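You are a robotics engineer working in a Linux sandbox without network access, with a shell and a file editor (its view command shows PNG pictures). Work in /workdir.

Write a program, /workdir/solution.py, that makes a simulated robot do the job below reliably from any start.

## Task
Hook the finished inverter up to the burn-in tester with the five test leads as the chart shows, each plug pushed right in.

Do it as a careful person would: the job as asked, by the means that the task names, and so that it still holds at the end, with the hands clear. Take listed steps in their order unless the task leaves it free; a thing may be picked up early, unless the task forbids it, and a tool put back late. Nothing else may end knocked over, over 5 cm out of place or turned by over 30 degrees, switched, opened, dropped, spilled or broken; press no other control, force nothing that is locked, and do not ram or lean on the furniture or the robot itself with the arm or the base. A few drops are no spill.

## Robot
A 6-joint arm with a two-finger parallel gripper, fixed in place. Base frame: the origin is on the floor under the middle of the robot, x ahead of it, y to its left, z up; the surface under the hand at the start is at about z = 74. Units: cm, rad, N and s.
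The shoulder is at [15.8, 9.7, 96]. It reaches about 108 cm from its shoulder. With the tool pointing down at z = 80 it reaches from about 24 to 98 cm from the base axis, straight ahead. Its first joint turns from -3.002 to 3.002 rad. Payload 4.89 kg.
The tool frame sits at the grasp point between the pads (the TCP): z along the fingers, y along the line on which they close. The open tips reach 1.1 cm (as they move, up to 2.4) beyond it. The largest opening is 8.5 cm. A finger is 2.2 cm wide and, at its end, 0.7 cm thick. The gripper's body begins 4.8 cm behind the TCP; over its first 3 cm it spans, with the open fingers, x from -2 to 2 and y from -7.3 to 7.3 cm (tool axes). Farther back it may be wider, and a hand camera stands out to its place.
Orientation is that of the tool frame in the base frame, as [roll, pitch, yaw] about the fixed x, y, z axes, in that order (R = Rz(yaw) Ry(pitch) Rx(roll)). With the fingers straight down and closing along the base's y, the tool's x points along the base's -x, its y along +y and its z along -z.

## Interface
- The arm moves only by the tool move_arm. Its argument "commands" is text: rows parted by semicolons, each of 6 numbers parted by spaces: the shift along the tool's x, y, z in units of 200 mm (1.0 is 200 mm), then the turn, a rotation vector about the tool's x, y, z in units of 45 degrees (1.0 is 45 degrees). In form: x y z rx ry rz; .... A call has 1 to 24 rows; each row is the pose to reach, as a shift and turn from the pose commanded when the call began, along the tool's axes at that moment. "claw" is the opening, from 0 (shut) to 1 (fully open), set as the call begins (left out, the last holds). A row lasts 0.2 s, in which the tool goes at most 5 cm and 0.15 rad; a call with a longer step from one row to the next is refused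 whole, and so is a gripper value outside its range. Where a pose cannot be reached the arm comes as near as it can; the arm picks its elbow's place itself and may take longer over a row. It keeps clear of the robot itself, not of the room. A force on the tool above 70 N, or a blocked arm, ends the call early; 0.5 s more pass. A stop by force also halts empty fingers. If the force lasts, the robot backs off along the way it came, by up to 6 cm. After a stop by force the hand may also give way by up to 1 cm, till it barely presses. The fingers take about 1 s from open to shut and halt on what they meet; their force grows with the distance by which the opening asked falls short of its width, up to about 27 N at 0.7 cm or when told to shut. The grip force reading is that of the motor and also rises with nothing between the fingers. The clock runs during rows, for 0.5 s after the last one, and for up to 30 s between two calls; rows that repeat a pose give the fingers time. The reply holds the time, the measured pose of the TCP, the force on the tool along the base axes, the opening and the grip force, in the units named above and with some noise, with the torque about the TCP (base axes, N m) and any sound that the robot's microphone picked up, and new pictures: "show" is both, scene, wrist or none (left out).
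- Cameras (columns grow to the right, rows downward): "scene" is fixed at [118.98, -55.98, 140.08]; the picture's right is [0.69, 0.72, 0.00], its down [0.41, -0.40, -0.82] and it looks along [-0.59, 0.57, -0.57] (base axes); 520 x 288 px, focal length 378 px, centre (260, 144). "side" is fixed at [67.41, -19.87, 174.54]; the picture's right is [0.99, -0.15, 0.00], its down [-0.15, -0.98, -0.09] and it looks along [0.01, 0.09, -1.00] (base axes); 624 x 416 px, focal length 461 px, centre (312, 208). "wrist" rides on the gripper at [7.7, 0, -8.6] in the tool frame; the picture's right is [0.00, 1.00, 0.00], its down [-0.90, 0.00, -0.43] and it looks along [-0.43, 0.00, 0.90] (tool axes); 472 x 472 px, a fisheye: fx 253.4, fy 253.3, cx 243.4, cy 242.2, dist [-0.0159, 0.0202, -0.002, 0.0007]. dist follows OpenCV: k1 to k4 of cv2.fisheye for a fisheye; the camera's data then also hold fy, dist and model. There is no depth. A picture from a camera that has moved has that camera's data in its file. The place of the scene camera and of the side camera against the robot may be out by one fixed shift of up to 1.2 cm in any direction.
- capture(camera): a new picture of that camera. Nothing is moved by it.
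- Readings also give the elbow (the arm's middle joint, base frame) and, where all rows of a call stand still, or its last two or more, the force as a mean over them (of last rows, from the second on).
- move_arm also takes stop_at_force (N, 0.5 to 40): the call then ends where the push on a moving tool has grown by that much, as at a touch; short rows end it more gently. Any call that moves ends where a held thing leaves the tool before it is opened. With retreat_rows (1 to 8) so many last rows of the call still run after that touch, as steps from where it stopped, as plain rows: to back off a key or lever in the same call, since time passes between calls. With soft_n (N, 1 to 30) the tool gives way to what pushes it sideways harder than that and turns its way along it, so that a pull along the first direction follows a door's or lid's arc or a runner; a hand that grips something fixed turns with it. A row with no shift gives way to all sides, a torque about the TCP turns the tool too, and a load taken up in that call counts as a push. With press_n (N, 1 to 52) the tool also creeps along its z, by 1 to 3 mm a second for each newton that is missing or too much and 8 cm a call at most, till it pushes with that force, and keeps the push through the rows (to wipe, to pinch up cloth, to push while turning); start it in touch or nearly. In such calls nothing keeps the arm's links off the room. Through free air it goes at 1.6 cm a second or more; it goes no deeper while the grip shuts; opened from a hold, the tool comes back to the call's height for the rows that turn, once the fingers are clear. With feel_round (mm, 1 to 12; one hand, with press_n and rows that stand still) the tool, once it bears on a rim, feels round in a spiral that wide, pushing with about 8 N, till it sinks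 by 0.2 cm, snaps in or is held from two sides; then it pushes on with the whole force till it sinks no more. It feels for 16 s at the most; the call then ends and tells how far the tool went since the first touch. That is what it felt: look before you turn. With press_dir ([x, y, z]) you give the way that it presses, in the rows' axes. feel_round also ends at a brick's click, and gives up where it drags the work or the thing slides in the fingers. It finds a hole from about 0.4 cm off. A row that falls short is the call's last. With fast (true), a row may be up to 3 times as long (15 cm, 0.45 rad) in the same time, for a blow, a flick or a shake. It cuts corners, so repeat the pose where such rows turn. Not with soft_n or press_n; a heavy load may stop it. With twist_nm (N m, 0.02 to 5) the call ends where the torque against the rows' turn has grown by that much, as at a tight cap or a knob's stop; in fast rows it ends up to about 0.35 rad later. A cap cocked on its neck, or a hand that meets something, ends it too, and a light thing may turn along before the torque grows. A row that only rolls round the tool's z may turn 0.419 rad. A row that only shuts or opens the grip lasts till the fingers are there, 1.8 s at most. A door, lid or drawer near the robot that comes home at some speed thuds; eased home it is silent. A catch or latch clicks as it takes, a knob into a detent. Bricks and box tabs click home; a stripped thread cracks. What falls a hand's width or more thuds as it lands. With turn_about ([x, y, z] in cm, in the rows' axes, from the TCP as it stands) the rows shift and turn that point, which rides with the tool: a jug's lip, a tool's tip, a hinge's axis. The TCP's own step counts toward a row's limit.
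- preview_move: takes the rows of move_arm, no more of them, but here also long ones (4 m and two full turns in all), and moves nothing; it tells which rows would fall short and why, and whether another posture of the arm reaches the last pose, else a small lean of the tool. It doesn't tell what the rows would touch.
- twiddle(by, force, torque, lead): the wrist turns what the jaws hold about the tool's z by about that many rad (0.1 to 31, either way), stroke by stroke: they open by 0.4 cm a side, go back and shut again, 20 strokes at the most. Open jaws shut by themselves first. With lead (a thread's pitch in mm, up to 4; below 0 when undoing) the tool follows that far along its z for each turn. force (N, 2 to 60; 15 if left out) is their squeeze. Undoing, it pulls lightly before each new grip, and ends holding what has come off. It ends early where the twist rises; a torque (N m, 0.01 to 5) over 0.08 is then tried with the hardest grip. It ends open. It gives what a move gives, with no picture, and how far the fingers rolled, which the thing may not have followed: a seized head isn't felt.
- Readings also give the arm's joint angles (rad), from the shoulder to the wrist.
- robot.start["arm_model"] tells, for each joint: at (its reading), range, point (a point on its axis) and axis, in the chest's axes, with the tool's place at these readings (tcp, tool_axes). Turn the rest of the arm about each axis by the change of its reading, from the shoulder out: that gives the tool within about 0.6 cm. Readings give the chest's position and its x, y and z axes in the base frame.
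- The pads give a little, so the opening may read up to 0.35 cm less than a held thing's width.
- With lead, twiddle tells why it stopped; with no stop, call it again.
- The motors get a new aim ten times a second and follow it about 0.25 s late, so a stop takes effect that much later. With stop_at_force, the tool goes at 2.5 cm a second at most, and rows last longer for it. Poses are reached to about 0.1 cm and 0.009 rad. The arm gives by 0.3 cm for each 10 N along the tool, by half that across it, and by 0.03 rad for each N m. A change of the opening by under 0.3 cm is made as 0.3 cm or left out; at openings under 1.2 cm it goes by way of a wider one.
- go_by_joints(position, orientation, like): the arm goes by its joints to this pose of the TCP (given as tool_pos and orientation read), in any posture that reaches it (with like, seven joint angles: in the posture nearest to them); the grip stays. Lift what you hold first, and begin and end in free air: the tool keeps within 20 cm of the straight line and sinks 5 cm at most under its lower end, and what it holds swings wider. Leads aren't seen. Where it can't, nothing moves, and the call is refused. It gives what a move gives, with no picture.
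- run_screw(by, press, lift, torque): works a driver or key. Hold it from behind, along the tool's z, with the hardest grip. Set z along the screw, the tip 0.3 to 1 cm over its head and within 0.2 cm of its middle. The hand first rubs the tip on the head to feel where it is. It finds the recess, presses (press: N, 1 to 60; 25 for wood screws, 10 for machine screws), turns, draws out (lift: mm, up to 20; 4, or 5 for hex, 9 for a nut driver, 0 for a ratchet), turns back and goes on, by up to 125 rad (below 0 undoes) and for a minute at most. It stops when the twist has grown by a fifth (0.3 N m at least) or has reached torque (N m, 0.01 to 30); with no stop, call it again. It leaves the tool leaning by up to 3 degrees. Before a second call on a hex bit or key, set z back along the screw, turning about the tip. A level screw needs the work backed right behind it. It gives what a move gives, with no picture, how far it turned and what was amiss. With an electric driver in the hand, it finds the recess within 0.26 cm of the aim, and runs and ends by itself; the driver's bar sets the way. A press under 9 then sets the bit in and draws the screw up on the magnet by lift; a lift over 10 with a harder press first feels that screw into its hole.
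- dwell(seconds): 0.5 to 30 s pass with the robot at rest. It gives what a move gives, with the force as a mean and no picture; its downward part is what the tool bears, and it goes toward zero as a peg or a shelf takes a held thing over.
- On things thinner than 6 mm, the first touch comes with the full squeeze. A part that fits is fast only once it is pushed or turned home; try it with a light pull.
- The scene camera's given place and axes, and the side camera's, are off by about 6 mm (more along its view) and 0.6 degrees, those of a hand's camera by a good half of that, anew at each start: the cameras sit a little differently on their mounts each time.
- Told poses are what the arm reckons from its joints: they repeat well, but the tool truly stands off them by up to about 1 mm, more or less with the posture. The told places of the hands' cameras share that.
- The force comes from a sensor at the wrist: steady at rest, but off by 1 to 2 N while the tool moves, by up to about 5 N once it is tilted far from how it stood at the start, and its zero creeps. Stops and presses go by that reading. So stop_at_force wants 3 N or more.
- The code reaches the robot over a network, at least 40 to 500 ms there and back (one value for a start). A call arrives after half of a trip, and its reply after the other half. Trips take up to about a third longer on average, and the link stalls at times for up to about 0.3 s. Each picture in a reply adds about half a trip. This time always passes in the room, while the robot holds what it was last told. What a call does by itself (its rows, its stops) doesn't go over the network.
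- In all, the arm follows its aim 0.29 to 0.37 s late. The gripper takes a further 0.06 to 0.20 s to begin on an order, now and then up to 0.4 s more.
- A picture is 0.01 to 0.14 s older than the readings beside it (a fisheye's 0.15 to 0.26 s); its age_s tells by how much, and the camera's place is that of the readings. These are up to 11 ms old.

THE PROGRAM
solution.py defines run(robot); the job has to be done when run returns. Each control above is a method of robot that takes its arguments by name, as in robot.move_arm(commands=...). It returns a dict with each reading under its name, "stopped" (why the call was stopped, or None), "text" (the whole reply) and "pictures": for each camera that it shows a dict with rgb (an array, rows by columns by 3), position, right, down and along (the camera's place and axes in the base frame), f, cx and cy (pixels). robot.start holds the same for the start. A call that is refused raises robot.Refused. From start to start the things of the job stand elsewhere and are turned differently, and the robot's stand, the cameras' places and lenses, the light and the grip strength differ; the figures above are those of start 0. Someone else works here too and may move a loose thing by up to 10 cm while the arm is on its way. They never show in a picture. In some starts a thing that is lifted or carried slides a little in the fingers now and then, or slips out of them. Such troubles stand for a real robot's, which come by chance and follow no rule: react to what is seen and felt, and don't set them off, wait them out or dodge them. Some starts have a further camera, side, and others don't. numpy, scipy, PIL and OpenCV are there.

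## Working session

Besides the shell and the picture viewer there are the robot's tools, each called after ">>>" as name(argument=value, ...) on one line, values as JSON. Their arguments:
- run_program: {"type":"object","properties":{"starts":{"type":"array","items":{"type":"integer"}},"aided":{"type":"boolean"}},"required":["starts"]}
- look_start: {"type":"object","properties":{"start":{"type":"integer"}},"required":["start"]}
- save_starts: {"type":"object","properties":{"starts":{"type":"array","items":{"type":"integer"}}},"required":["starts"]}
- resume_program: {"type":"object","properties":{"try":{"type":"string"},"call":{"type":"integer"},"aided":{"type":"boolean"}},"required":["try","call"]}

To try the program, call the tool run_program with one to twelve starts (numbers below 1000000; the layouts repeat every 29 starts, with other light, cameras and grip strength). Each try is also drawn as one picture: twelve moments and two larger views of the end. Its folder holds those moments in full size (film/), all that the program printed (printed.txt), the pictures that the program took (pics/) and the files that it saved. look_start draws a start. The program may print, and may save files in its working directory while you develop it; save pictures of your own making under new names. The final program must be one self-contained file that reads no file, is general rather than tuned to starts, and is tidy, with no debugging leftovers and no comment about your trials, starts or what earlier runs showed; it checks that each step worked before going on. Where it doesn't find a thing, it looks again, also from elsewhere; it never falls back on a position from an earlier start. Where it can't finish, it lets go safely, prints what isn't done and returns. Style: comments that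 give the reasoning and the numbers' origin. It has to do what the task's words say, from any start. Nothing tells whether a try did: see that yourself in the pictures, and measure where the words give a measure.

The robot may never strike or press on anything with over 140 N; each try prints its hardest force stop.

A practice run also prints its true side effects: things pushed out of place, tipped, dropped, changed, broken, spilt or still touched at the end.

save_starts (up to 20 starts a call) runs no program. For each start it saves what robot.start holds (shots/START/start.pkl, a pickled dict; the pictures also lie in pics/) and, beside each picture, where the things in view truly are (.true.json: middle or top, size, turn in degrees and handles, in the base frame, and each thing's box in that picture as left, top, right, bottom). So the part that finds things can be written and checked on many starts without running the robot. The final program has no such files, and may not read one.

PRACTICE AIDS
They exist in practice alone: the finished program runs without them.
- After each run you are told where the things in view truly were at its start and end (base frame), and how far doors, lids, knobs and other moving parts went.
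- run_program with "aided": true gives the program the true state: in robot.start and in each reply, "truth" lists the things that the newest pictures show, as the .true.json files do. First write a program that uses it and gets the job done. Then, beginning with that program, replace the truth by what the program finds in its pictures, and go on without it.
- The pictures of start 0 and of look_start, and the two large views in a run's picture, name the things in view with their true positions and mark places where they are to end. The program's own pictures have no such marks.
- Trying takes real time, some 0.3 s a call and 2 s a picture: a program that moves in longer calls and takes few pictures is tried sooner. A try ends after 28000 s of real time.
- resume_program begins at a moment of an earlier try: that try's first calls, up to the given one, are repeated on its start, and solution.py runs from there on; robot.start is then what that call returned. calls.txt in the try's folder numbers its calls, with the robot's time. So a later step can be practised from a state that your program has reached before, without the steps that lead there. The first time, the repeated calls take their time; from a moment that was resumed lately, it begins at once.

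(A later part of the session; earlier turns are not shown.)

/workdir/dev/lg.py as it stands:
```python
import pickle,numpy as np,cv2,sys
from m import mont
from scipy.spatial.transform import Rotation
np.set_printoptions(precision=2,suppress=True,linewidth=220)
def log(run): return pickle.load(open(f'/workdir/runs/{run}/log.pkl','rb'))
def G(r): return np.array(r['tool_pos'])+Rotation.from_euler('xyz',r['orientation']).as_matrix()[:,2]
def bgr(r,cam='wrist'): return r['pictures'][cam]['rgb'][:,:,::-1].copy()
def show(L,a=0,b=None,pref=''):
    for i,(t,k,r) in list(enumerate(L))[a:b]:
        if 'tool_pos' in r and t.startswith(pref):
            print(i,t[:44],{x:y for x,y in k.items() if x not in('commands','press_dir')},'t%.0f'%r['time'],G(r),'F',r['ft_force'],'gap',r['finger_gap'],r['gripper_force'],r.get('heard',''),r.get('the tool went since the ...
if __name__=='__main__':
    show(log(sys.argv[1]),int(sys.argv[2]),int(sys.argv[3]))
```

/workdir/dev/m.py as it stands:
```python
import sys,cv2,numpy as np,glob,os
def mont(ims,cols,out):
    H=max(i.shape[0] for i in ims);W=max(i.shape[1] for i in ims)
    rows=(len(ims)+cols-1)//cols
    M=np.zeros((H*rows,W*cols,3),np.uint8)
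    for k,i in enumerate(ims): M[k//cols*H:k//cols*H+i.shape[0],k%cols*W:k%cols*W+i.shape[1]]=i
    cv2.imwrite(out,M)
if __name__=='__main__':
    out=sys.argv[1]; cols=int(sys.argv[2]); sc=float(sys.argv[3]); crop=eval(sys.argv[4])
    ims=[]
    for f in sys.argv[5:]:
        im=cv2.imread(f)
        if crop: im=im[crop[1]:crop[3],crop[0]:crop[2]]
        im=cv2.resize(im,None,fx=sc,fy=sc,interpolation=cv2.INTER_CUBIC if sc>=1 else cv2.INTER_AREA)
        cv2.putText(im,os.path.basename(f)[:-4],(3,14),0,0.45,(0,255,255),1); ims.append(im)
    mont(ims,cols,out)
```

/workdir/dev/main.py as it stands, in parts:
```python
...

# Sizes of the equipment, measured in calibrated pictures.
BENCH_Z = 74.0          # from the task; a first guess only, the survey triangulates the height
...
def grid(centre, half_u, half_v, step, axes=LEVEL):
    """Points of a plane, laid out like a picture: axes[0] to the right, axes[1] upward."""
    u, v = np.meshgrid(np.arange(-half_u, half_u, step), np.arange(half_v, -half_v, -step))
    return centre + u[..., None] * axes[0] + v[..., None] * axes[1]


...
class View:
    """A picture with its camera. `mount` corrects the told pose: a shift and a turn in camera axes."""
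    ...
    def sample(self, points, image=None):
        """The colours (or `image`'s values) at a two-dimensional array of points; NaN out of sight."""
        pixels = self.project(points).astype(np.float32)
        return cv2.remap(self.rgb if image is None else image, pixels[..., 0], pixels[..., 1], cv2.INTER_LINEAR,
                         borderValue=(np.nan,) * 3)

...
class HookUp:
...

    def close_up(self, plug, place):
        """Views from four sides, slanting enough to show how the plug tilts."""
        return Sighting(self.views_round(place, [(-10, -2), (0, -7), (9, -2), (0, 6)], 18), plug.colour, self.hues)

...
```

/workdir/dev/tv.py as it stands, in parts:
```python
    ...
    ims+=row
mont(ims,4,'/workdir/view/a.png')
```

>>> run_program(starts=[211,212], aided=true)

```text
start 211: the program ran to its end; ended at 3337 s after 1858 calls; force stops 2, the hardest at 70 N; side effects: none; picture: runs/013_start211/film.png
truly, at the start (base frame, cm): red test lead middle [74.0, 0.3, 75.1]; red plug middle [53.5, 0.2, 76.9], turned 0.0 degrees; red plug middle [94.5, 0.2, 76.9], turned 180.0 degrees; black test lead middle [74.0, 3.1, 75.0]; black plug middle [50.9, 2.9, 76.9], turned 0.0 degrees; black plug middle [97.1, 2.9, 76.9], turned 180.0 degrees; brown test lead middle [74.0, 5.7, 75.1]; brown plug middle [53.5, 5.6, 76.9], turned 0.0 degrees; brown plug middle [94.5, 5.6, 76.9], turned 180.0 degrees; blue test lead middle [74.0, 8.5, 75.0]; blue plug middle [50.9, 8.3, 76.9], turned 0.0 degrees; blue plug middle [97.1, 8.3, 76.9], turned -180.0 degrees; green test lead middle [74.0, 11.1, 75.1]; green plug middle [53.5, 11.0, 76.9], turned 0.0 degrees; green plug middle [94.5, 11.0, 76.9], turned 180.0 degrees
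truly, at the end (base frame, cm): red test lead middle [64.8, 12.7, 79.8]; red plug middle [52.9, 18.6, 80.0], turned -17.0 degrees; red plug middle [61.5, 5.0, 76.5], turned 54.0 degrees; black test lead middle [70.8, 17.1, 80.2]; black plug middle [62.4, 21.1, 80.4], turned -37.0 degrees; black plug middle [84.8, 24.8, 79.9], turned -131.0 degrees; brown test lead middle [66.6, 12.3, 78.4]; brown plug middle [61.3, 18.6, 79.9], turned -65.0 degrees; brown plug middle [64.2, 19.2, 81.5], turned -106.0 degrees; blue test lead middle [66.6, 11.7, 78.8]; blue plug middle [65.5, 18.6, 79.9], turned -86.0 degrees; blue plug middle [63.0, 18.8, 81.5], turned -141.0 degrees; green test lead middle [74.3, 10.0, 76.4]; green plug middle [69.7, 18.6, 79.9], turned -84.0 degrees; green plug middle [79.5, 18.6, 79.9], turned -99.0 degrees; burn-in tester middle [87.5, 21.6, 76.6], turned 0.0 degrees
he tester: it was not found.
The red lead's plug for the tester: it was not found.
The red lead's plug for the tester: it was not found.
The red lead's plug for the tester: it was not found.
The red lead's plug for the tester: it was not found.
The red lead's plug for the tester: it was not found.
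 found [58.9  9.  79.6] tilt 67 pin -19 score 0.10
The brown lead's plug for the tester: it lay awkwardly and is first laid flat.
 found [58.9  9.9 80.1] tilt 104 pin -104 score 0.42
The brown lead's plug for the tester: the fingers shut to 0.0 cm, not on the plug.
 found [84.7  4.1 79.8] tilt 94 pin -133 score 0.18
The brown lead's plug for the tester: the fingers shut to 0.0 cm, not on the plug.
 found [83.7  3.2 79.9] tilt 99 pin -142 score 0.17
The brown lead's plug for the tester: the fingers shut to 0.0 cm, not on the plug.
The brown lead's plug for the tester: it was not found.
 found [83.7  1.9 80.3] tilt 111 pin -171 score 0.09
The brown lead's plug for the tester: it lay awkwardly and is first laid flat.
 found [54.8  5.6 80.3] tilt 58 pin 156 score 0.14
The black lead's plug for the inverter: it lay awkwardly and is first laid flat.
 found [79.9  3.8 80.7] tilt 8 pin 43 score 0.09
The black lead's plug for the inverter: it lay awkwardly and is first laid flat.
The black lead's plug for the inverter: it was not found.
The black lead's plug for the inverter: it was not found.
The black lead's plug for the inverter: it was not found.
 found [57.6  7.4 80.3] tilt 43 pin -69 score 0.10
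The black lead's plug for the inverter: the fingers could not get hold of it.
The red lead's plug for the tester: it was not found.
 found [64.2 10.5 80. ] tilt 127 pin -137 score 0.11
The red lead's plug for the tester: the fingers could not get hold of it.
 found [68.2  6.4 81.7] tilt 125 pin -138 score 0.12
The red lead's plug for the tester: it lay awkwardly and is first laid flat.
 found [55.   8.6 79.8] tilt 102 pin -37 score 0.43
The red lead's plug for the tester: it was missed at the second grip.
 found [56.8  8.3 79.8] tilt 104 pin -89 score 0.20
The red lead's plug for the tester: it was missed at the second grip.
 found [56.6 -7.2 75.8] tilt 162 pin 168 score 0.21
The red lead's plug for the tester: the arm was stopped on its way: stopped in row 3: the held thing left the tool; the commanded pose is now the measured one.
Not done: black lead's plug for the inverter, blue lead's plug for the tester, brown lead's plug for the tester, red lead's plug for the tester.

start 212: the program ran to its end; ended at 3096 s after 1465 calls; force stops 0; side effects: none; picture: runs/013_start212/film.png
truly, at the start (base frame, cm): red test lead middle [79.0, -14.7, 75.1]; red plug middle [58.5, -14.8, 76.9], turned 0.0 degrees; red plug middle [99.5, -14.8, 76.9], turned 180.0 degrees; black test lead middle [79.0, -12.0, 75.0]; black plug middle [55.9, -12.1, 76.9], turned 0.0 degrees; black plug middle [102.1, -12.1, 76.9], turned 180.0 degrees; brown test lead middle [79.0, -9.3, 75.1]; brown plug middle [58.5, -9.4, 76.9], turned 0.0 degrees; brown plug middle [99.5, -9.4, 76.9], turned 180.0 degrees; blue test lead middle [79.0, -6.6, 75.0]; blue plug middle [55.9, -6.7, 76.9], turned 0.0 degrees; blue plug middle [102.1, -6.7, 76.9], turned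 180.0 degrees; green test lead middle [79.0, -3.9, 75.1]; green plug middle [58.5, -4.0, 76.9], turned 0.0 degrees; green plug middle [99.5, -4.0, 76.9], turned 180.0 degrees
truly, at the end (base frame, cm): red test lead middle [72.7, 1.0, 79.1]; red plug middle [57.9, 3.6, 79.9], turned -64.0 degrees; red plug middle [81.7, 7.4, 79.9], turned 104.0 degrees; black test lead middle [74.7, -2.6, 77.7]; black plug middle [62.1, 3.6, 79.9], turned -65.0 degrees; black plug middle [89.6, 9.2, 79.9], turned -138.0 degrees; brown test lead middle [73.0, -2.0, 78.8]; brown plug middle [66.3, 3.6, 79.9], turned -65.0 degrees; brown plug middle [63.8, 5.1, 79.8], turned -22.0 degrees; blue test lead middle [73.1, -4.0, 78.9]; blue plug middle [70.5, 3.6, 79.9], turned -97.0 degrees; blue plug middle [89.8, 3.0, 79.9], turned -160.0 degrees; green test lead middle [81.2, 2.9, 79.3]; green plug middle [74.7, 3.6, 79.9], turned -66.0 degrees; green plug middle [80.0, 11.0, 74.8], turned 137.0 degrees; burn-in tester middle [92.4, 6.1, 76.6], turned 2.0 degrees
found [73.8  1.1 80.6] tilt 101 pin 138 score 0.16
The green lead's plug for the tester: it lay awkwardly and is first laid flat.
 found [59.8 10.6 80. ] tilt 77 pin 159 score 0.54
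 found [55.4  7.3 80.1] tilt 83 pin -116 score 0.55
The brown lead's plug for the tester: the arm was stopped on its way: stopped in row 13: the held thing left the tool; the commanded pose is now the measured one.
 found [83.8  5.2 79.9] tilt 95 pin 165 score 0.36
The brown lead's plug for the tester: it was missed at the second grip.
 found [57.4  9.7 80.4] tilt 73 pin -146 score 0.55
The brown lead's plug for the tester: it was missed at the second grip.
 found [57.4  9.7 80.3] tilt 80 pin -149 score 0.54
The brown lead's plug for the tester: it lay awkwardly and is first laid flat.
 found [58.9 12.  80.1] tilt 84 pin -120 score 0.52
The brown lead's plug for the tester: it was missed at the second grip.
 found [57.5  9.9 80.1] tilt 88 pin -155 score 0.56
The brown lead's plug for the tester: it was missed at the second grip.
 found [57.5  9.8 80.1] tilt 87 pin -156 score 0.56
The brown lead's plug for the tester: it lay awkwardly and is first laid flat.
 found [58.3 12.8 80.2] tilt 74 pin -130 score 0.51
The brown lead's plug for the tester: it was missed at the second grip.
 found [55.7  8.9 79.9] tilt 93 pin -134 score 0.57
The brown lead's plug for the tester: it was missed at the second grip.
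 found [56.5  9.5 80.3] tilt 83 pin -144 score 0.57
The brown lead's plug for the tester: it lay awkwardly and is first laid flat.
 found [57.6 12.1 79.9] tilt 91 pin -124 score 0.53
The brown lead's plug for the tester: it was missed at the second grip.
 found [56.   9.1 79.9] tilt 96 pin -137 score 0.56
The brown lead's plug for the tester: it was missed at the second grip.
 found [65.4 -9.6 75.1] tilt 81 pin -155 score 0.30
The red lead's plug for the tester: it was missed at the second grip.
 found [58.6  7.6 80. ] tilt 91 pin -130 score 0.42
The red lead's plug for the tester: it does not sit in its socket.
 found [75.1  7.6 80.4] tilt 103 pin -39 score 0.31
The red lead's plug for the tester: it lay awkwardly and is first laid flat.
 found [74.2  7.6 80.2] tilt 91 pin -30 score 0.40
The red lead's plug for the tester: the fingers shut to 0.0 cm, not on the plug.
The red lead's plug for the tester: it was not found.
The red lead's plug for the tester: it was not found.
Not done: brown lead's plug for the tester, red lead's plug for the tester, green lead's plug for the tester.
```

```bash
cd /workdir/dev; head -22 ../runs/013_start211/printed.txt | cut -c1-130; echo; head -16 ../runs/013_start212/printed.txt | cut -c1-130; python - <<'E'
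from lg import *
L=log('013_start212')
i0=next(i for i,(t,k,r) in enumerate(L) if 'pinch' in t)
for i in range(i0,i0+34):
    t,k,r=L[i]
    print(i,t[:34],{x:y for x,y in k.items() if x not in('commands','press_dir','show')},G(r).round(1),'F',r['ft_force'],'gap',r['finger_gap'],r['gripper_force'],r.get('heard',''),(r['stopped'] or '')[15:45])
E
```

```text
The blue lead's plug for the inverter: FORCED DROP.
 found [46.9 -1.3 77.6] tilt 22 pin -42 score 0.15
The blue lead's plug for the inverter: the fingers could not get hold of it.
 found [46.6 -1.1 77.6] tilt 8 pin -87 score 0.17
The blue lead's plug for the inverter: it lay awkwardly and is first laid flat.
 found [60.2 10.3 80. ] tilt 93 pin -166 score 0.50
The blue lead's plug for the inverter: it lay awkwardly and is first laid flat.
 found [59.7 13.  79.8] tilt 86 pin -148 score 0.50
The black lead's plug for the inverter: FORCED DROP.
 found [59.5 11.5 81.3] tilt 57 pin -164 score 0.20
The black lead's plug for the inverter: the fingers shut to 0.0 cm, not on the plug.
 found [50.   1.8 79.9] tilt 102 pin 48 score 0.50
The black lead's plug for the inverter: it was missed at the second grip.
 found [57.7 10.  81.3] tilt 46 pin 179 score 0.35
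The black lead's plug for the inverter: the fingers could not get hold of it.
 found [56.   8.6 81.1] tilt 54 pin -177 score 0.37
The black lead's plug for the inverter: the fingers shut to 0.0 cm, not on the plug.
 found [52.4  1.3 79.7] tilt 94 pin 95 score 0.21
The black lead's plug for the inverter: the fingers could not get hold of it.
The red lead's plug for the tester: FORCED DROP.
 found [89.4 -9.6 76.8] tilt 95 pin 107 score 0.43
The red lead's plug for the tester: it does not sit in its socket.

The green lead's plug for the tester: FORCED DROP.
 found [91.  -2.3 76.9] tilt 85 pin -88 score 0.40
The green lead's plug for the tester: the fingers could not get hold of it.
 found [91.  -2.3 76.9] tilt 94 pin -91 score 0.38
The green lead's plug for the tester: the fingers could not get hold of it.
 found [91.  -2.3 77. ] tilt 89 pin -90 score 0.39
The green lead's plug for the tester: the fingers could not get hold of it.
 found [91.  -2.3 77. ] tilt 91 pin -91 score 0.41
The green lead's plug for the tester: the fingers could not get hold of it.
 found [91.  -2.3 77. ] tilt 86 pin -87 score 0.39
The green lead's plug for the tester: the fingers could not get hold of it.
The brown lead's plug for the tester: FORCED DROP.
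 found [88.9 -1.9 77.8] tilt 54 pin -58 score 0.27
The brown lead's plug for the tester: it lay awkwardly and is first laid flat.
 found [58.4 11.2 80.4] tilt 68 pin -90 score 0.53
The brown lead's plug for the tester: the fingers shut to 0.0 cm, not on the plug.
54 green T dropping<pinch<pick_up<sta {'claw': 0.35} [100.6  -1.3  87.5] F [0.1, 0.7, -0.3] gap 3.01 0.0  
55 green T dropping<pinch<pick_up<sta {} [100.6  -1.3  87.5] F [1.0, 0.1, -0.1] gap 3.01 0.0  
56 green T pinch<pick_up<stand_in_soc {'stop_at_force': 4} [100.5  -1.3  81.1] F [1.1, 0.5, 1.5] gap 3.01 0.0  3: the force on the tool chang
57 green T dropping<pinch<pick_up<sta {} [100.5  -1.4  81.3] F [0.2, 0.5, 0.0] gap 3.01 0.2  
58 green T dropping<pinch<pick_up<sta {} [100.5  -1.3  87.5] F [0.0, 0.6, -0.3] gap 3.01 0.1  
59 green T dropping<pinch<pick_up<sta {} [100.5  -1.3  87.5] F [-0.2, 0.8, 0.0] gap 3.01 0.0  
60 green T dropping<pinch<pick_up<sta {'claw': 0.35} [100.5  -2.   87.5] F [-0.6, 0.9, -0.2] gap 3.01 0.0  
61 green T dropping<pinch<pick_up<sta {} [100.5  -2.   87.5] F [-0.2, 0.2, -0.1] gap 3.01 0.1  
62 green T pinch<pick_up<stand_in_soc {'stop_at_force': 4} [100.5  -2.   78.5] F [0.4, -0.4, 1.8] gap 3.01 0.0  3: the force on the tool chang
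63 green T dropping<pinch<pick_up<sta {} [100.5  -2.   78.6] F [0.0, -0.5, 0.6] gap 3.01 0.1  
64 green T dropping<pinch<pick_up<sta {} [100.5  -2.   87.4] F [0.1, 0.1, -0.6] gap 3.01 0.2  
65 green T dropping<pinch<pick_up<sta {} [100.5  -2.   87.4] F [-0.1, -0.1, -0.3] gap 3.01 0.0  
66 green T dropping<pinch<pick_up<sta {'claw': 0.35} [100.5  -0.6  87.4] F [0.4, -0.6, -0.1] gap 3.01 0.2  
67 green T dropping<pinch<pick_up<sta {} [100.4  -0.6  87.4] F [-0.3, 0.1, 0.4] gap 3.01 0.0  
68 green T pinch<pick_up<stand_in_soc {'stop_at_force': 4} [100.5  -0.6  81.1] F [0.1, 0.5, 1.2] gap 3.01 0.0  3: the force on the tool chang
69 green T dropping<pinch<pick_up<sta {} [100.5  -0.6  81.3] F [-0.3, 0.3, 0.9] gap 3.01 0.2  
70 green T dropping<pinch<pick_up<sta {} [100.5  -0.6  87.5] F [-0.3, 0.4, -0.5] gap 3.01 0.0  
71 green T dropping<pinch<pick_up<sta {} [100.5  -0.6  87.5] F [0.0, 0.1, 0.1] gap 3.01 0.0  
72 green T dropping<pinch<pick_up<sta {'claw': 0.35} [98.6 -3.1 87.5] F [-0.1, 0.1, 0.1] gap 3.01 0.1  
73 green T dropping<pinch<pick_up<sta {} [98.6 -3.1 87.5] F [0.6, 0.0, 0.2] gap 3.01 0.0  
74 green T pinch<pick_up<stand_in_soc {'stop_at_force': 4} [98.6 -3.1 80.1] F [0.2, 0.1, 1.2] gap 3.01 0.0  3: the force on the tool chang
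75 green T dropping<pinch<pick_up<sta {} [98.6 -3.1 80.3] F [-0.1, 0.5, 0.3] gap 3.01 0.0  
76 green T dropping<pinch<pick_up<sta {} [98.5 -3.2 87.4] F [-0.3, 0.2, 0.1] gap 3.01 0.1  
77 green T dropping<pinch<pick_up<sta {} [98.5 -3.1 87.4] F [0.1, 0.3, 0.4] gap 3.01 0.1  
78 green T dropping<pinch<pick_up<sta {'claw': 0.35} [97.6 -3.1 87.5] F [0.2, 0.1, -0.6] gap 3.01 0.1  
79 green T dropping<pinch<pick_up<sta {} [97.5 -3.1 87.5] F [0.1, 0.9, -0.3] gap 3.01 0.1  
80 green T pinch<pick_up<stand_in_soc {'stop_at_force': 4} [97.5 -3.2 79.9] F [-0.6, -0.9, -0.8] gap 2.94 0.1  3: the force on the tool chang
81 green T dropping<pinch<pick_up<sta {} [97.5 -3.1 80.2] F [-0.1, 0.5, -1.0] gap 3.01 0.2  
82 green T dropping<pinch<pick_up<sta {} [97.5 -3.1 87.5] F [0.1, 0.6, -0.1] gap 3.01 0.2  
83 green T dropping<pinch<pick_up<sta {} [97.5 -3.1 87.5] F [-0.2, 0.7, 0.4] gap 3.01 0.0  
84 green T let_go<connect_lead {'claw': 0.35} [97.5 -3.1 87.5] F [0.1, 0.4, 0.2] gap 3.01 0.1  
85 green T let_go<connect_lead {} [97.5 -3.1 87.5] F [-0.6, 0.5, 0.3] gap 3.01 0.1  
86 green T dropping<rise_to<views_rou {'claw': 0.35} [97.5 -3.1 87.5] F [-0.5, 0.4, 0.4] gap 3.01 0.0  
87 dropping<look<look_at<views_round< {} [ 65.2 -16.2  95.5] F [0.4, 0.1, -0.1] gap 3.01 0.0  
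```

```bash
cd /workdir/dev; cat > sh.py <<'E'
from lg import *
def rows(L,a,b):
    for i in range(a,b):
        t,k,r=L[i]
        if 'tool_pos' not in r: continue
        R=Rotation.from_euler('xyz',r['orientation']).as_matrix()
        print(i,t.replace('dropping<','')[:26],' '.join(f'{x[:4]}={y}' for x,y in k.items() if x not in('commands','press_dir','show')),G(r).round(1),'l%d'%np.degrees(np.arccos(min(1,-R[2,2]))),'F',r['ft_force'],'g',r['finger_gap'],r['gripper_force'],r.get('heard',''),(r['stopped'] or '')[15:40])
E
python - <<'E'
from sh import *
for run in ('013_start211','013_start212'):
    L=log(run)
    idx=[i for i,(t,k,r) in enumerate(L) if 'regrip' in t and 'regrip' not in L[i-1][0]]
    print(run,idx)
    for i in idx[:2 if run[-1]=='1' else 1]: rows(L,i-5,i+17); print()
E
```

```text
013_start211 [178, 296, 340, 423, 537, 598, 756, 1200, 1256, 1305, 1781, 1810]
173 blue I pinch<pick_up<stand  [65.5 28.5 87.5] l0 F [-0.4, -0.3, -0.4] g 2.97 0.1  
174 blue I pinch<pick_up<stand stop=4 [65.5 28.5 80.8] l0 F [-0.1, 0.0, -0.5] g 2.93 0.0  
175 blue I pinch<pick_up<stand claw=0 [65.5 28.5 80.8] l0 F [0.0, -0.2, -0.1] g 1.28 36.5  
176 blue I pinch<pick_up<stand  [65.5 28.5 87.6] l0 F [0.1, 0.1, -1.0] g 1.28 36.6  
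177 blue I pinch<pick_up<stand  [65.5 28.5 87.5] l0 F [0.0, 0.0, -0.9] g 1.28 36.6  
178 blue I regrip<stand_in_soc  [65.2 25.1 87.5] l3 F [0.4, 0.0, -0.5] g 1.28 37.2  
179 blue I regrip<stand_in_soc stop=4 [65.2 25.1 80.8] l3 F [0.0, -0.1, 0.6] g 1.28 36.7  
180 blue I regrip<stand_in_soc claw=0.21 [65.2 25.1 80.8] l3 F [0.2, 0.0, -0.5] g 1.8 0.1  
181 blue I regrip<stand_in_soc  [65.6 25.1 81.1] l22 F [1.7, -0.6, -0.3] g 1.8 0.1  
182 blue I regrip<stand_in_soc  [65.6 25.1 81.2] l40 F [2.1, -0.2, -0.2] g 1.8 0.1  
183 blue I regrip<stand_in_soc  [65.3 25.1 81.1] l59 F [3.2, -0.2, 0.4] g 1.8 0.0  
184 blue I regrip<stand_in_soc stop=4 [65.2 25.  80.9] l59 F [2.7, -0.4, 0.9] g 1.8 0.0  1: the force on the tool 
185 blue I regrip<stand_in_soc  [65.2 25.  80.9] l59 F [2.6, -0.2, 0.3] g 1.8 0.0  
186 blue I regrip<stand_in_soc claw=0 [65.2 25.1 81. ] l59 F [2.2, -0.2, 2.2] g 1.28 37.0  
187 blue I rise_to<regrip<stan  [65.3 25.1 88.5] l59 F [2.9, 0.2, 0.2] g 1.28 37.2  
188 blue I look<hover<push_in<  [64.5 18.1 88.1] l29 F [-2.4, 0.2, -0.5] g 1.28 36.5  
189 blue I push_in<stand_in_so  [64.5 17.9 84.5] l29 F [-2.2, 0.4, -0.7] g 1.28 36.9  
190 blue I push_in<stand_in_so stop=4 [64.5 18.  83.1] l29 F [-1.4, 1.0, -2.3] g 1.28 36.9  1: the force on the tool 
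191 blue I press_down<push_in< pres=14 feel=4 [64.5 18.  82.4] l31 F [-2.7, 0.4, 0.1] g 1.28 36.8  10: it sank and bears aga
192 blue I push_in<stand_in_so claw=0.35 [64.5 18.  82.4] l31 F [-2.1, 0.2, -0.4] g 3.04 0.1  
193 blue I rise_to<push_in<sta  [64.5 18.  87.5] l31 F [-2.7, 0.6, -0.6] g 3.04 0.0  
194 blue I rise_to<views_round claw=0.35 [64.5 18.  87.5] l31 F [-2.5, 0.1, -0.6] g 3.04 0.1  

291 black I pinch<pick_up<stan  [65.1 26.8 87.5] l0 F [0.0, 0.0, -0.6] g 3.04 0.0  
292 black I pinch<pick_up<stan stop=4 [65.2 26.8 82.4] l0 F [0.3, 0.0, 0.0] g 2.99 0.1  
293 black I pinch<pick_up<stan claw=0 [65.2 26.8 82.4] l0 F [-0.3, -0.3, -0.1] g 1.28 36.7  
294 black I pinch<pick_up<stan  [65.1 26.8 87.5] l0 F [-0.1, 0.0, -1.0] g 1.28 37.5  
295 black I pinch<pick_up<stan  [65.1 26.8 87.5] l0 F [0.3, -0.3, -0.8] g 1.28 36.4  
296 black I regrip<stand_in_so  [65.5 25.4 87.6] l33 F [2.2, -0.1, -0.3] g 1.28 36.6  
297 black I regrip<stand_in_so stop=4 [65.6 25.4 81. ] l32 F [1.8, -0.5, 1.5] g 1.28 36.3  2: the force on the tool 
298 black I regrip<stand_in_so claw=0.21 [65.6 25.4 81. ] l32 F [3.0, -0.1, 1.6] g 1.85 0.2  
299 black I regrip<stand_in_so  [65.6 25.1 81.2] l42 F [2.3, 0.2, -0.1] g 1.85 0.0  
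300 black I regrip<stand_in_so  [65.4 25.1 81.1] l51 F [2.4, -0.2, 0.2] g 1.85 0.1  
301 black I regrip<stand_in_so  [65.2 25.1 81.1] l60 F [3.4, 0.1, 0.8] g 1.85 0.1  
302 black I regrip<stand_in_so stop=4 [65.2 25.1 80.9] l60 F [3.5, 0.1, 1.1] g 1.85 0.2  1: the force on the tool 
303 black I regrip<stand_in_so  [65.2 25.1 80.9] l60 F [2.9, -0.4, 0.4] g 1.85 0.1  
304 black I regrip<stand_in_so claw=0 [65.2 25.1 80.9] l60 F [3.1, -0.1, 0.8] g 1.32 36.5  
305 black I rise_to<regrip<sta  [65.2 25.2 88.5] l60 F [3.0, -0.2, 0.0] g 1.32 36.3  
306 black I look<hover<push_in  [56.2 18.2 88.1] l30 F [-2.0, 0.5, -1.1] g 1.32 37.2  
307 black I push_in<stand_in_s  [56.1 18.1 84.8] l30 F [-4.5, 0.4, 6.7] g 1.32 37.1  
308 black I push_in<stand_in_s stop=4 [56.1 18.  84.7] l30 F [-2.3, 0.0, -0.2] g 1.32 36.8  1: the force on the tool 
309 black I press_down<push_in pres=14 feel=4 [55.9 18.  82.6] l29 F [-2.1, 0.0, -1.1] g 0.0 27.3  10: the held thing left t
310 black I push_in<stand_in_s claw=0.35 [55.9 18.  82.6] l29 F [-2.8, -0.1, -0.7] g 2.99 0.1  
311 black I rise_to<push_in<st  [55.9 18.  87.5] l29 F [-2.3, 0.0, -0.7] g 2.99 0.1  
312 black I rise_to<views_roun claw=0.35 [55.9 18.  87.5] l29 F [-2.5, 0.0, -0.9] g 2.99 0.0  

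013_start212 [381, 453, 497, 596, 719, 748, 858, 921, 952, 981, 1033, 1062, 1121, 1150, 1202, 1231, 1260, 1289, 1380]
376 brown T pinch<pick_up<stan  [68.4 12.  87.4] l0 F [-0.6, 0.1, 0.2] g 3.04 0.1  
377 brown T pinch<pick_up<stan stop=4 [68.4 12.  81.3] l0 F [0.0, 0.2, 1.0] g 3.04 0.1  
378 brown T pinch<pick_up<stan claw=0 [68.4 12.  81.3] l0 F [-0.1, 0.0, 1.3] g 1.27 27.2  
379 brown T pinch<pick_up<stan  [68.4 12.  87.4] l0 F [0.0, 0.4, -0.3] g 1.27 26.9  
380 brown T pinch<pick_up<stan  [68.4 12.  87.4] l0 F [-0.1, 0.6, -0.6] g 1.27 26.1  
381 brown T regrip<stand_in_so  [70.6  9.9 87.4] l21 F [-0.1, -0.6, -0.3] g 1.27 27.3  
382 brown T regrip<stand_in_so stop=4 [70.6  9.9 80.9] l21 F [-0.5, -0.4, 0.8] g 1.27 26.6  2: the force on the tool 
383 brown T regrip<stand_in_so claw=0.21 [70.5 10.  80.9] l21 F [-0.4, -0.6, 0.8] g 1.77 0.1  
384 brown T regrip<stand_in_so  [70.6 10.  81.2] l34 F [-0.6, -0.2, 0.3] g 1.77 0.2  
385 brown T regrip<stand_in_so  [70.6 10.  81.2] l47 F [-0.2, -0.2, 0.5] g 1.77 0.1  
386 brown T regrip<stand_in_so  [70.3 10.1 81. ] l59 F [0.3, -0.2, -0.1] g 1.77 0.0  
387 brown T regrip<stand_in_so stop=4 [70.2 10.  80.8] l60 F [0.0, -0.3, 1.6] g 1.77 0.0  1: the force on the tool 
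388 brown T regrip<stand_in_so  [70.3 10.  80.8] l59 F [0.0, -0.7, 0.9] g 1.77 0.0  
389 brown T regrip<stand_in_so claw=0 [70.3 10.  80.9] l59 F [0.7, -0.2, 1.4] g 1.36 26.4  
390 brown T rise_to<regrip<sta  [70.2 10.  88.5] l59 F [0.0, 0.0, -0.2] g 1.33 26.7  
391 brown T look<hover<push_in  [94.3  3.1 88.1] l30 F [-0.9, 0.8, 0.1] g 1.24 26.2  
392 brown T push_in<stand_in_s  [94.3  3.1 85.1] l30 F [0.0, 1.5, 8.6] g 1.27 26.5  
393 brown T push_in<stand_in_s stop=4 [94.3  3.1 85. ] l30 F [-0.5, 0.2, 0.4] g 1.27 27.1  1: the force on the tool 
394 brown T press_down<push_in pres=14 feel=4 [94.6  3.1 84.4] l30 F [1.2, 4.9, 8.0] g 1.24 26.9  
395 brown T rise_to<push_in<st  [94.5  2.9 87. ] l30 F [-0.1, 0.1, -0.6] g 1.24 26.1  
396 brown T look<hover<push_in  [94.3  3.  88.1] l29 F [-0.4, 0.3, 0.0] g 1.24 27.2  
397 brown T push_in<stand_in_s  [94.3  3.  84.6] l29 F [-0.3, 0.1, 0.9] g 1.24 26.5  
```

View /workdir/runs/013_start212/film.png

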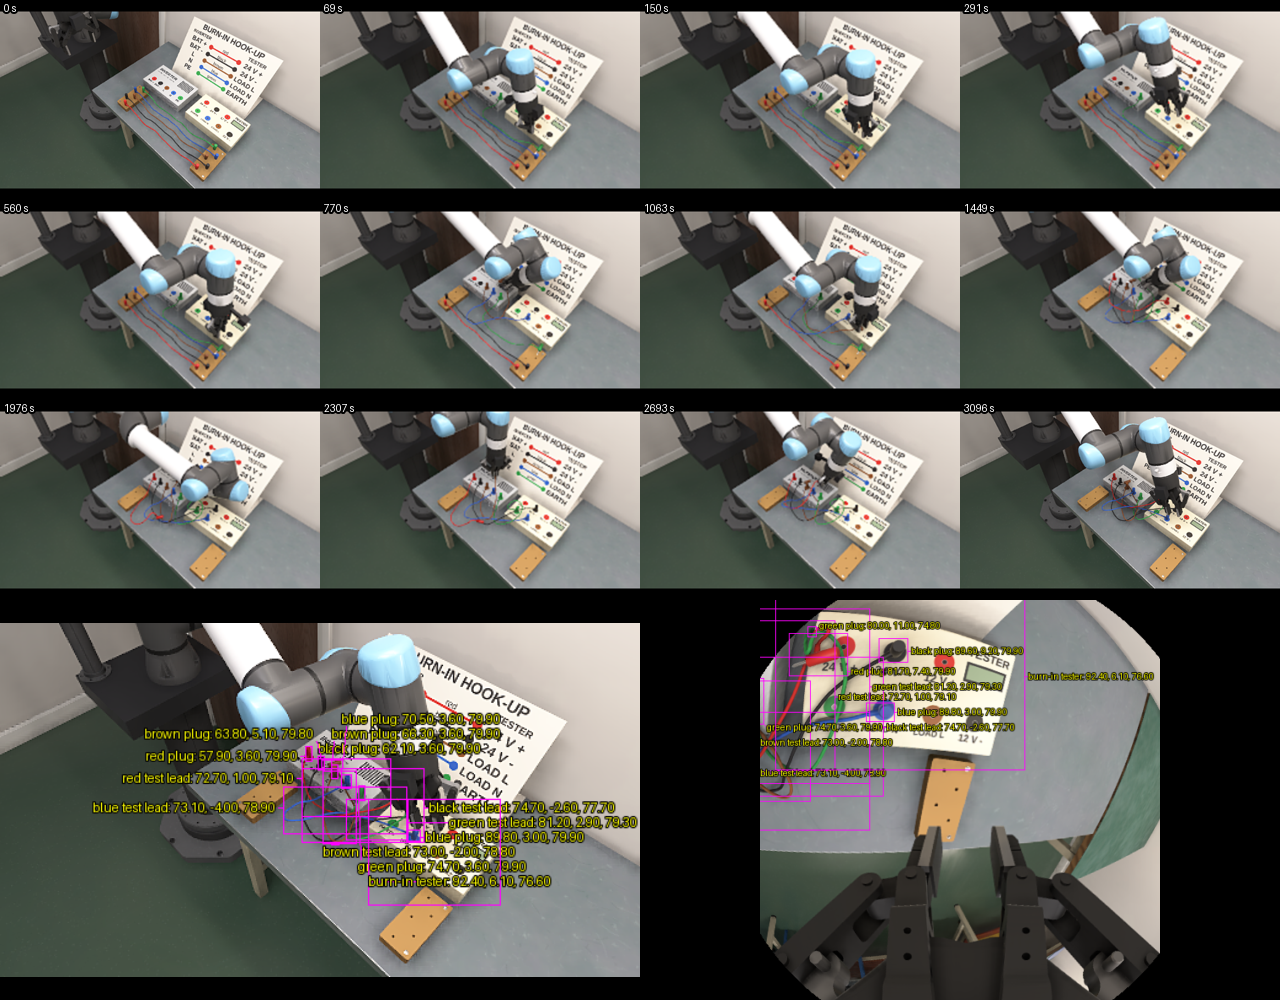

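```bash
cd /workdir/dev; python - <<'E'
from sh import *
ims=[]
for run in ('013_start211','013_start212'):
    L=log(run)
    idx=[i for i,(t,k,r) in enumerate(L) if 'hover<push_in<stand' in t and 'regrip' in L[i-1][0]]
    for i in idx:
        t,k,r=L[i]; g=G(r); R=Rotation.from_euler('xyz',r['orientation']).as_matrix()
        T=[x for x in r['truth'] if x['name']==t.split()[0]+' plug']; x=min(T,key=lambda x:np.linalg.norm(x['centre']-g)) if T else None
        Y=Rotation.from_euler('z',-30,degrees=True)
        if x: print(run[-3:],i,t[:8],Y.apply(x['centre']-g).round(1),'tilt',x['tilt'],'yaw',x['yaw'],'gap',r['finger_gap'])
        im=cv2.resize(bgr(r)[100:330,110:370],None,fx=1.3,fy=1.3); cv2.putText(im,f'{run[-3:]} {i}',(3,14),0,0.5,(0,255,255),1); ims.append(im)
    # overview pictures after missed regrips
    
mont(ims,5,'/workdir/view/a.png')
ims=[]
for run,js in (('013_start211',(285,330)),('013_start212',(372,445,740,850,945,1025))):
    L=log(run)
    for j in js:
        i=max(i for i in range(j) if 'close_up' in L[i][0] or 'views_round' in L[i][0] and 'wrist' in L[i][2].get('pictures',{}))
        while 'wrist' not in L[i][2].get('pictures',{}): i-=1
        im=bgr(L[i][2])[:330]; cv2.putText(im,f'{run[-3:]} {i}',(3,14),0,0.5,(0,255,255),1); ims.append(im)
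mont(ims,4,'/workdir/view/b.png')
E
```

```text
211 188 blue I d [ 1.1 -0.  -2. ] tilt 2 yaw -59.0 gap 1.28
211 306 black I  [ 0.6 -0.7 -3.4] tilt 28 yaw -17.0 gap 1.32
211 433 black I  [ 1.1 -0.1 -2.8] tilt 15 yaw 126.0 gap 1.28
211 547 red T dr [ 1.  -0.2 -2.6] tilt 4 yaw -59.0 gap 1.28
211 608 red T dr [ 1.1 -0.6 -2.9] tilt 15 yaw 122.0 gap 1.28
211 1210 brown T  [-1.1 -0.2 -3.2] tilt 32 yaw 45.0 gap 1.28
211 1266 brown T  [-0.4 -0.  -3.3] tilt 3 yaw 50.0 gap 1.28
211 1315 brown T  [-1.  -0.  -1.6] tilt 10 yaw 8.0 gap 1.23
212 391 brown T  [-0.1  0.1 -3.4] tilt 8 yaw -47.0 gap 1.24
212 463 brown T  [-0.8  0.1 -2.3] tilt 34 yaw -71.0 gap 1.24
212 606 black I  [ 1.   0.1 -2.1] tilt 1 yaw -66.0 gap 1.27
212 758 green T  [ 1.1  0.5 -2.8] tilt 14 yaw 107.0 gap 1.33
212 868 green T  [ 1.   0.1 -2. ] tilt 3 yaw 107.0 gap 1.24
212 931 brown T  [ 0.2  3.  -8.4] tilt 90 yaw -106.0 gap 0.0
212 1299 red T dr [ 1.  -0.6 -3. ] tilt 21 yaw -106.0 gap 1.33
212 1390 red T dr [-1.   0.  -0.8] tilt 73 yaw 99.0 gap 1.24
```

View /workdir/view/a.png

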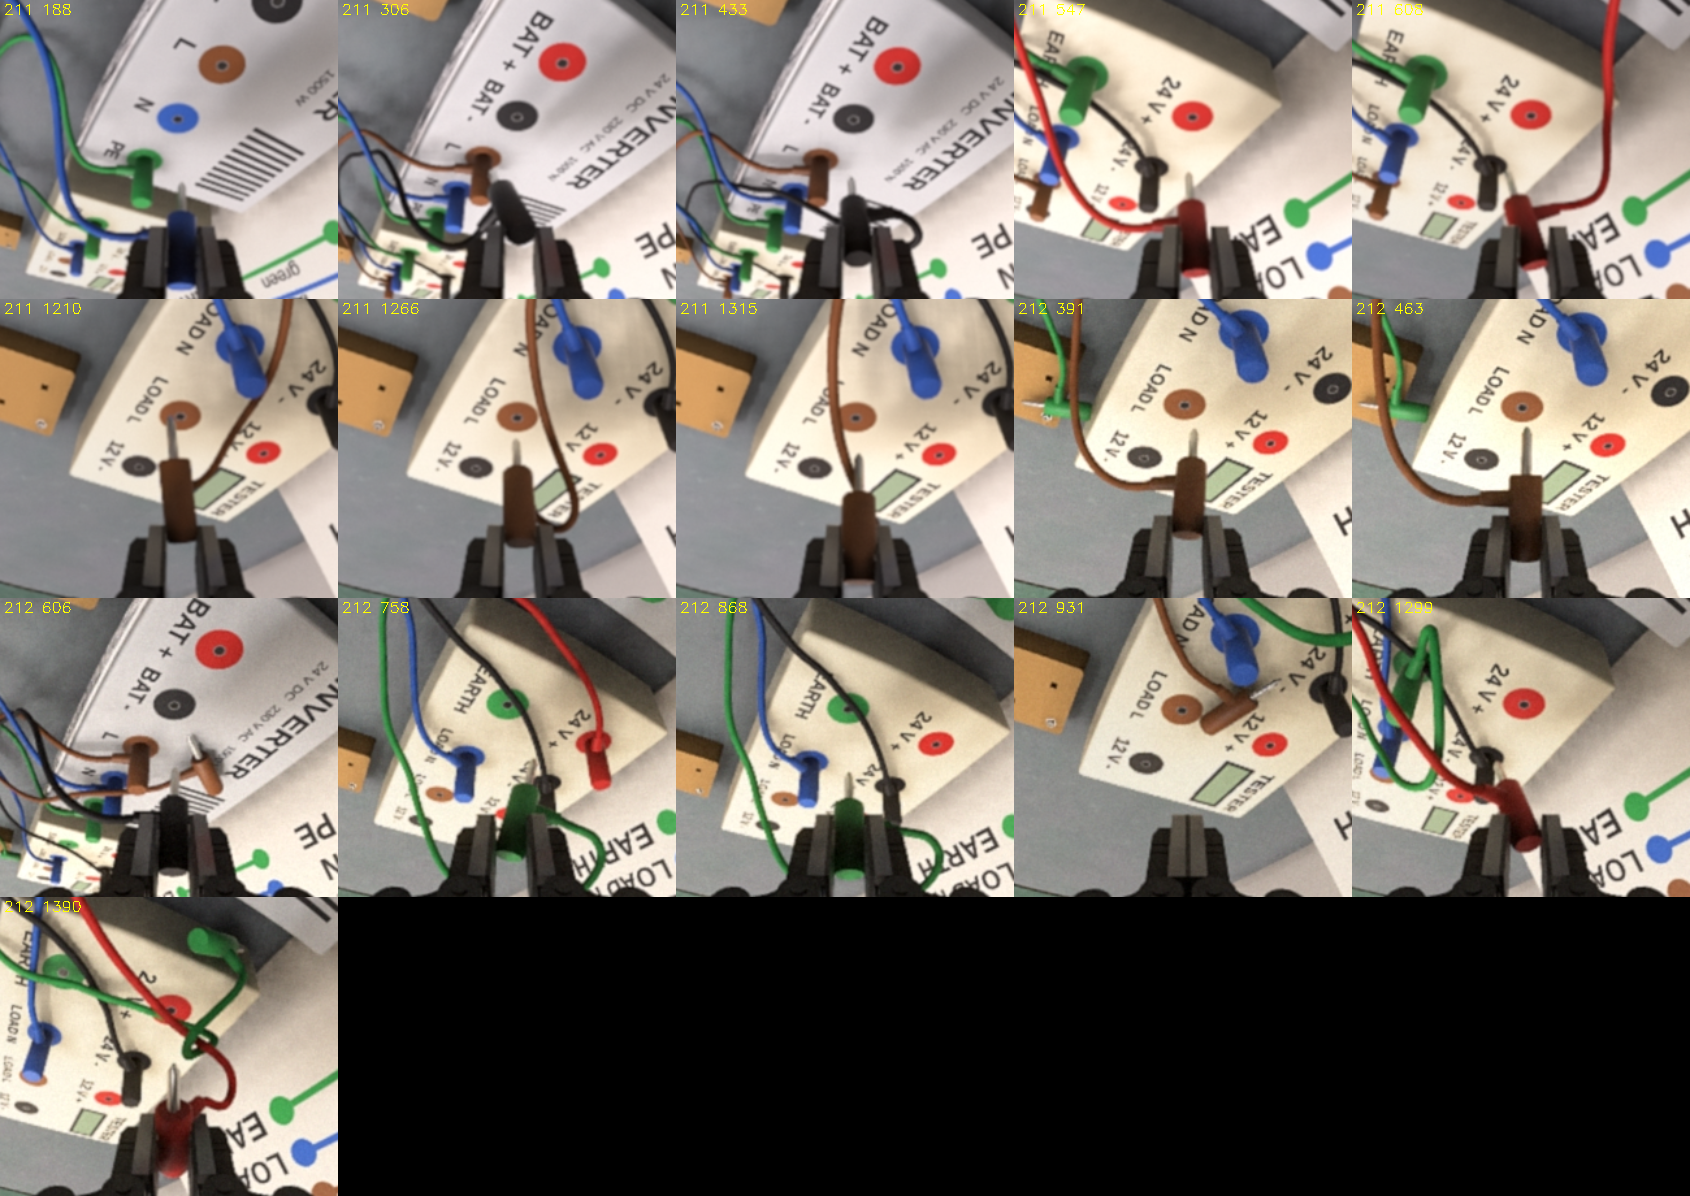

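View /workdir/view/b.png

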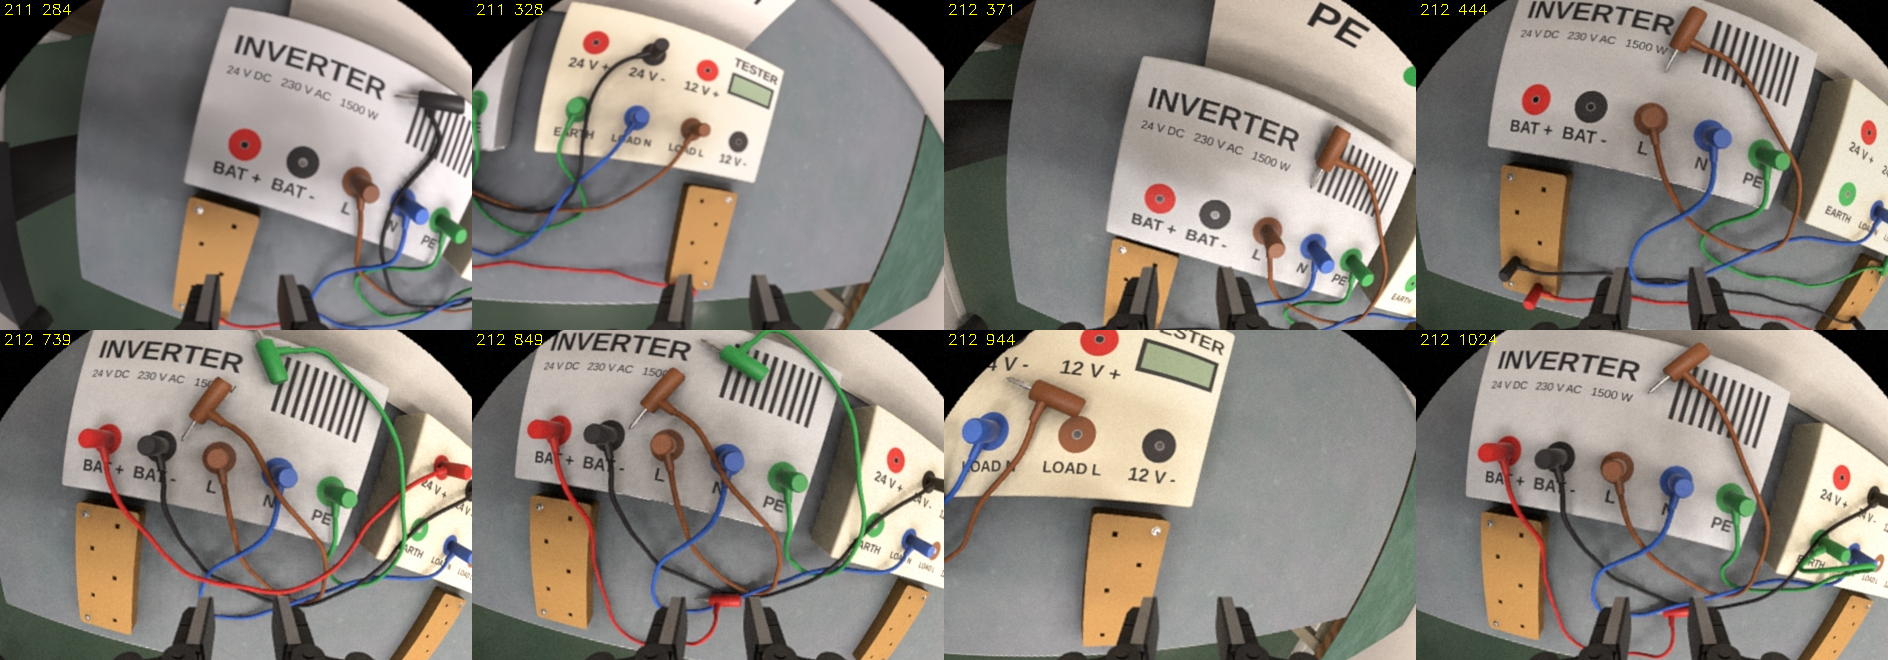

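```bash
cd /workdir/dev; python - <<'E'
from sh import *
from main import *
L=log('013_start212')
i=next(i for i,(t,k,r) in enumerate(L) if 'survey' in t and 'wrist' in r.get('pictures',{}) and k and i>6)
r=L[i][2]; v=View(r['pictures']['wrist'],np.zeros(6)); R=Rotation.from_euler('xyz',r['orientation']).as_matrix(); g=G(r)
ims=[]
for x in (1.1,1.8):
    pts=grid(g+x*R[:,0]-3*R[:,2],8,5.5,0.025,np.array([R[:,1],R[:,2]]))
    im=np.nan_to_num(v.sample(pts))[:,:,::-1]; im=(255*(im/255)**0.6).astype(np.uint8).copy()
    for y in range(-8,9): cv2.line(im,(int((y+8)*40),0),(int((y+8)*40),440),(0,255,255) if y==0 else (0,160,0),1)
    for z in range(-8,3): cv2.line(im,(0,int((2.5-z)*40)),(640,int((2.5-z)*40)),(0,255,255) if z==0 else (0,160,0),1)
    ims.append(im)
print(r['finger_gap'])
import glob
f=sorted(glob.glob('/workdir/runs/013_start212/film/*')); print([x.split('/')[-1] for x in f])
im=cv2.imread(f[4]); print(im.shape); ims.append(cv2.resize(im[20:200,230:430],None,fx=2.44,fy=2.44,interpolation=cv2.INTER_CUBIC))
mont(ims,3,'/workdir/view/a.png')
E
```

```text
3.04
['00_0s.png', '01_69s.png', '02_150s.png', '03_291s.png', '04_560s.png', '05_770s.png', '06_1063s.png', '07_1449s.png', '08_1976s.png', '09_2307s.png', '10_2693s.png', '11_3096s.png']
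(400, 640, 3)
```

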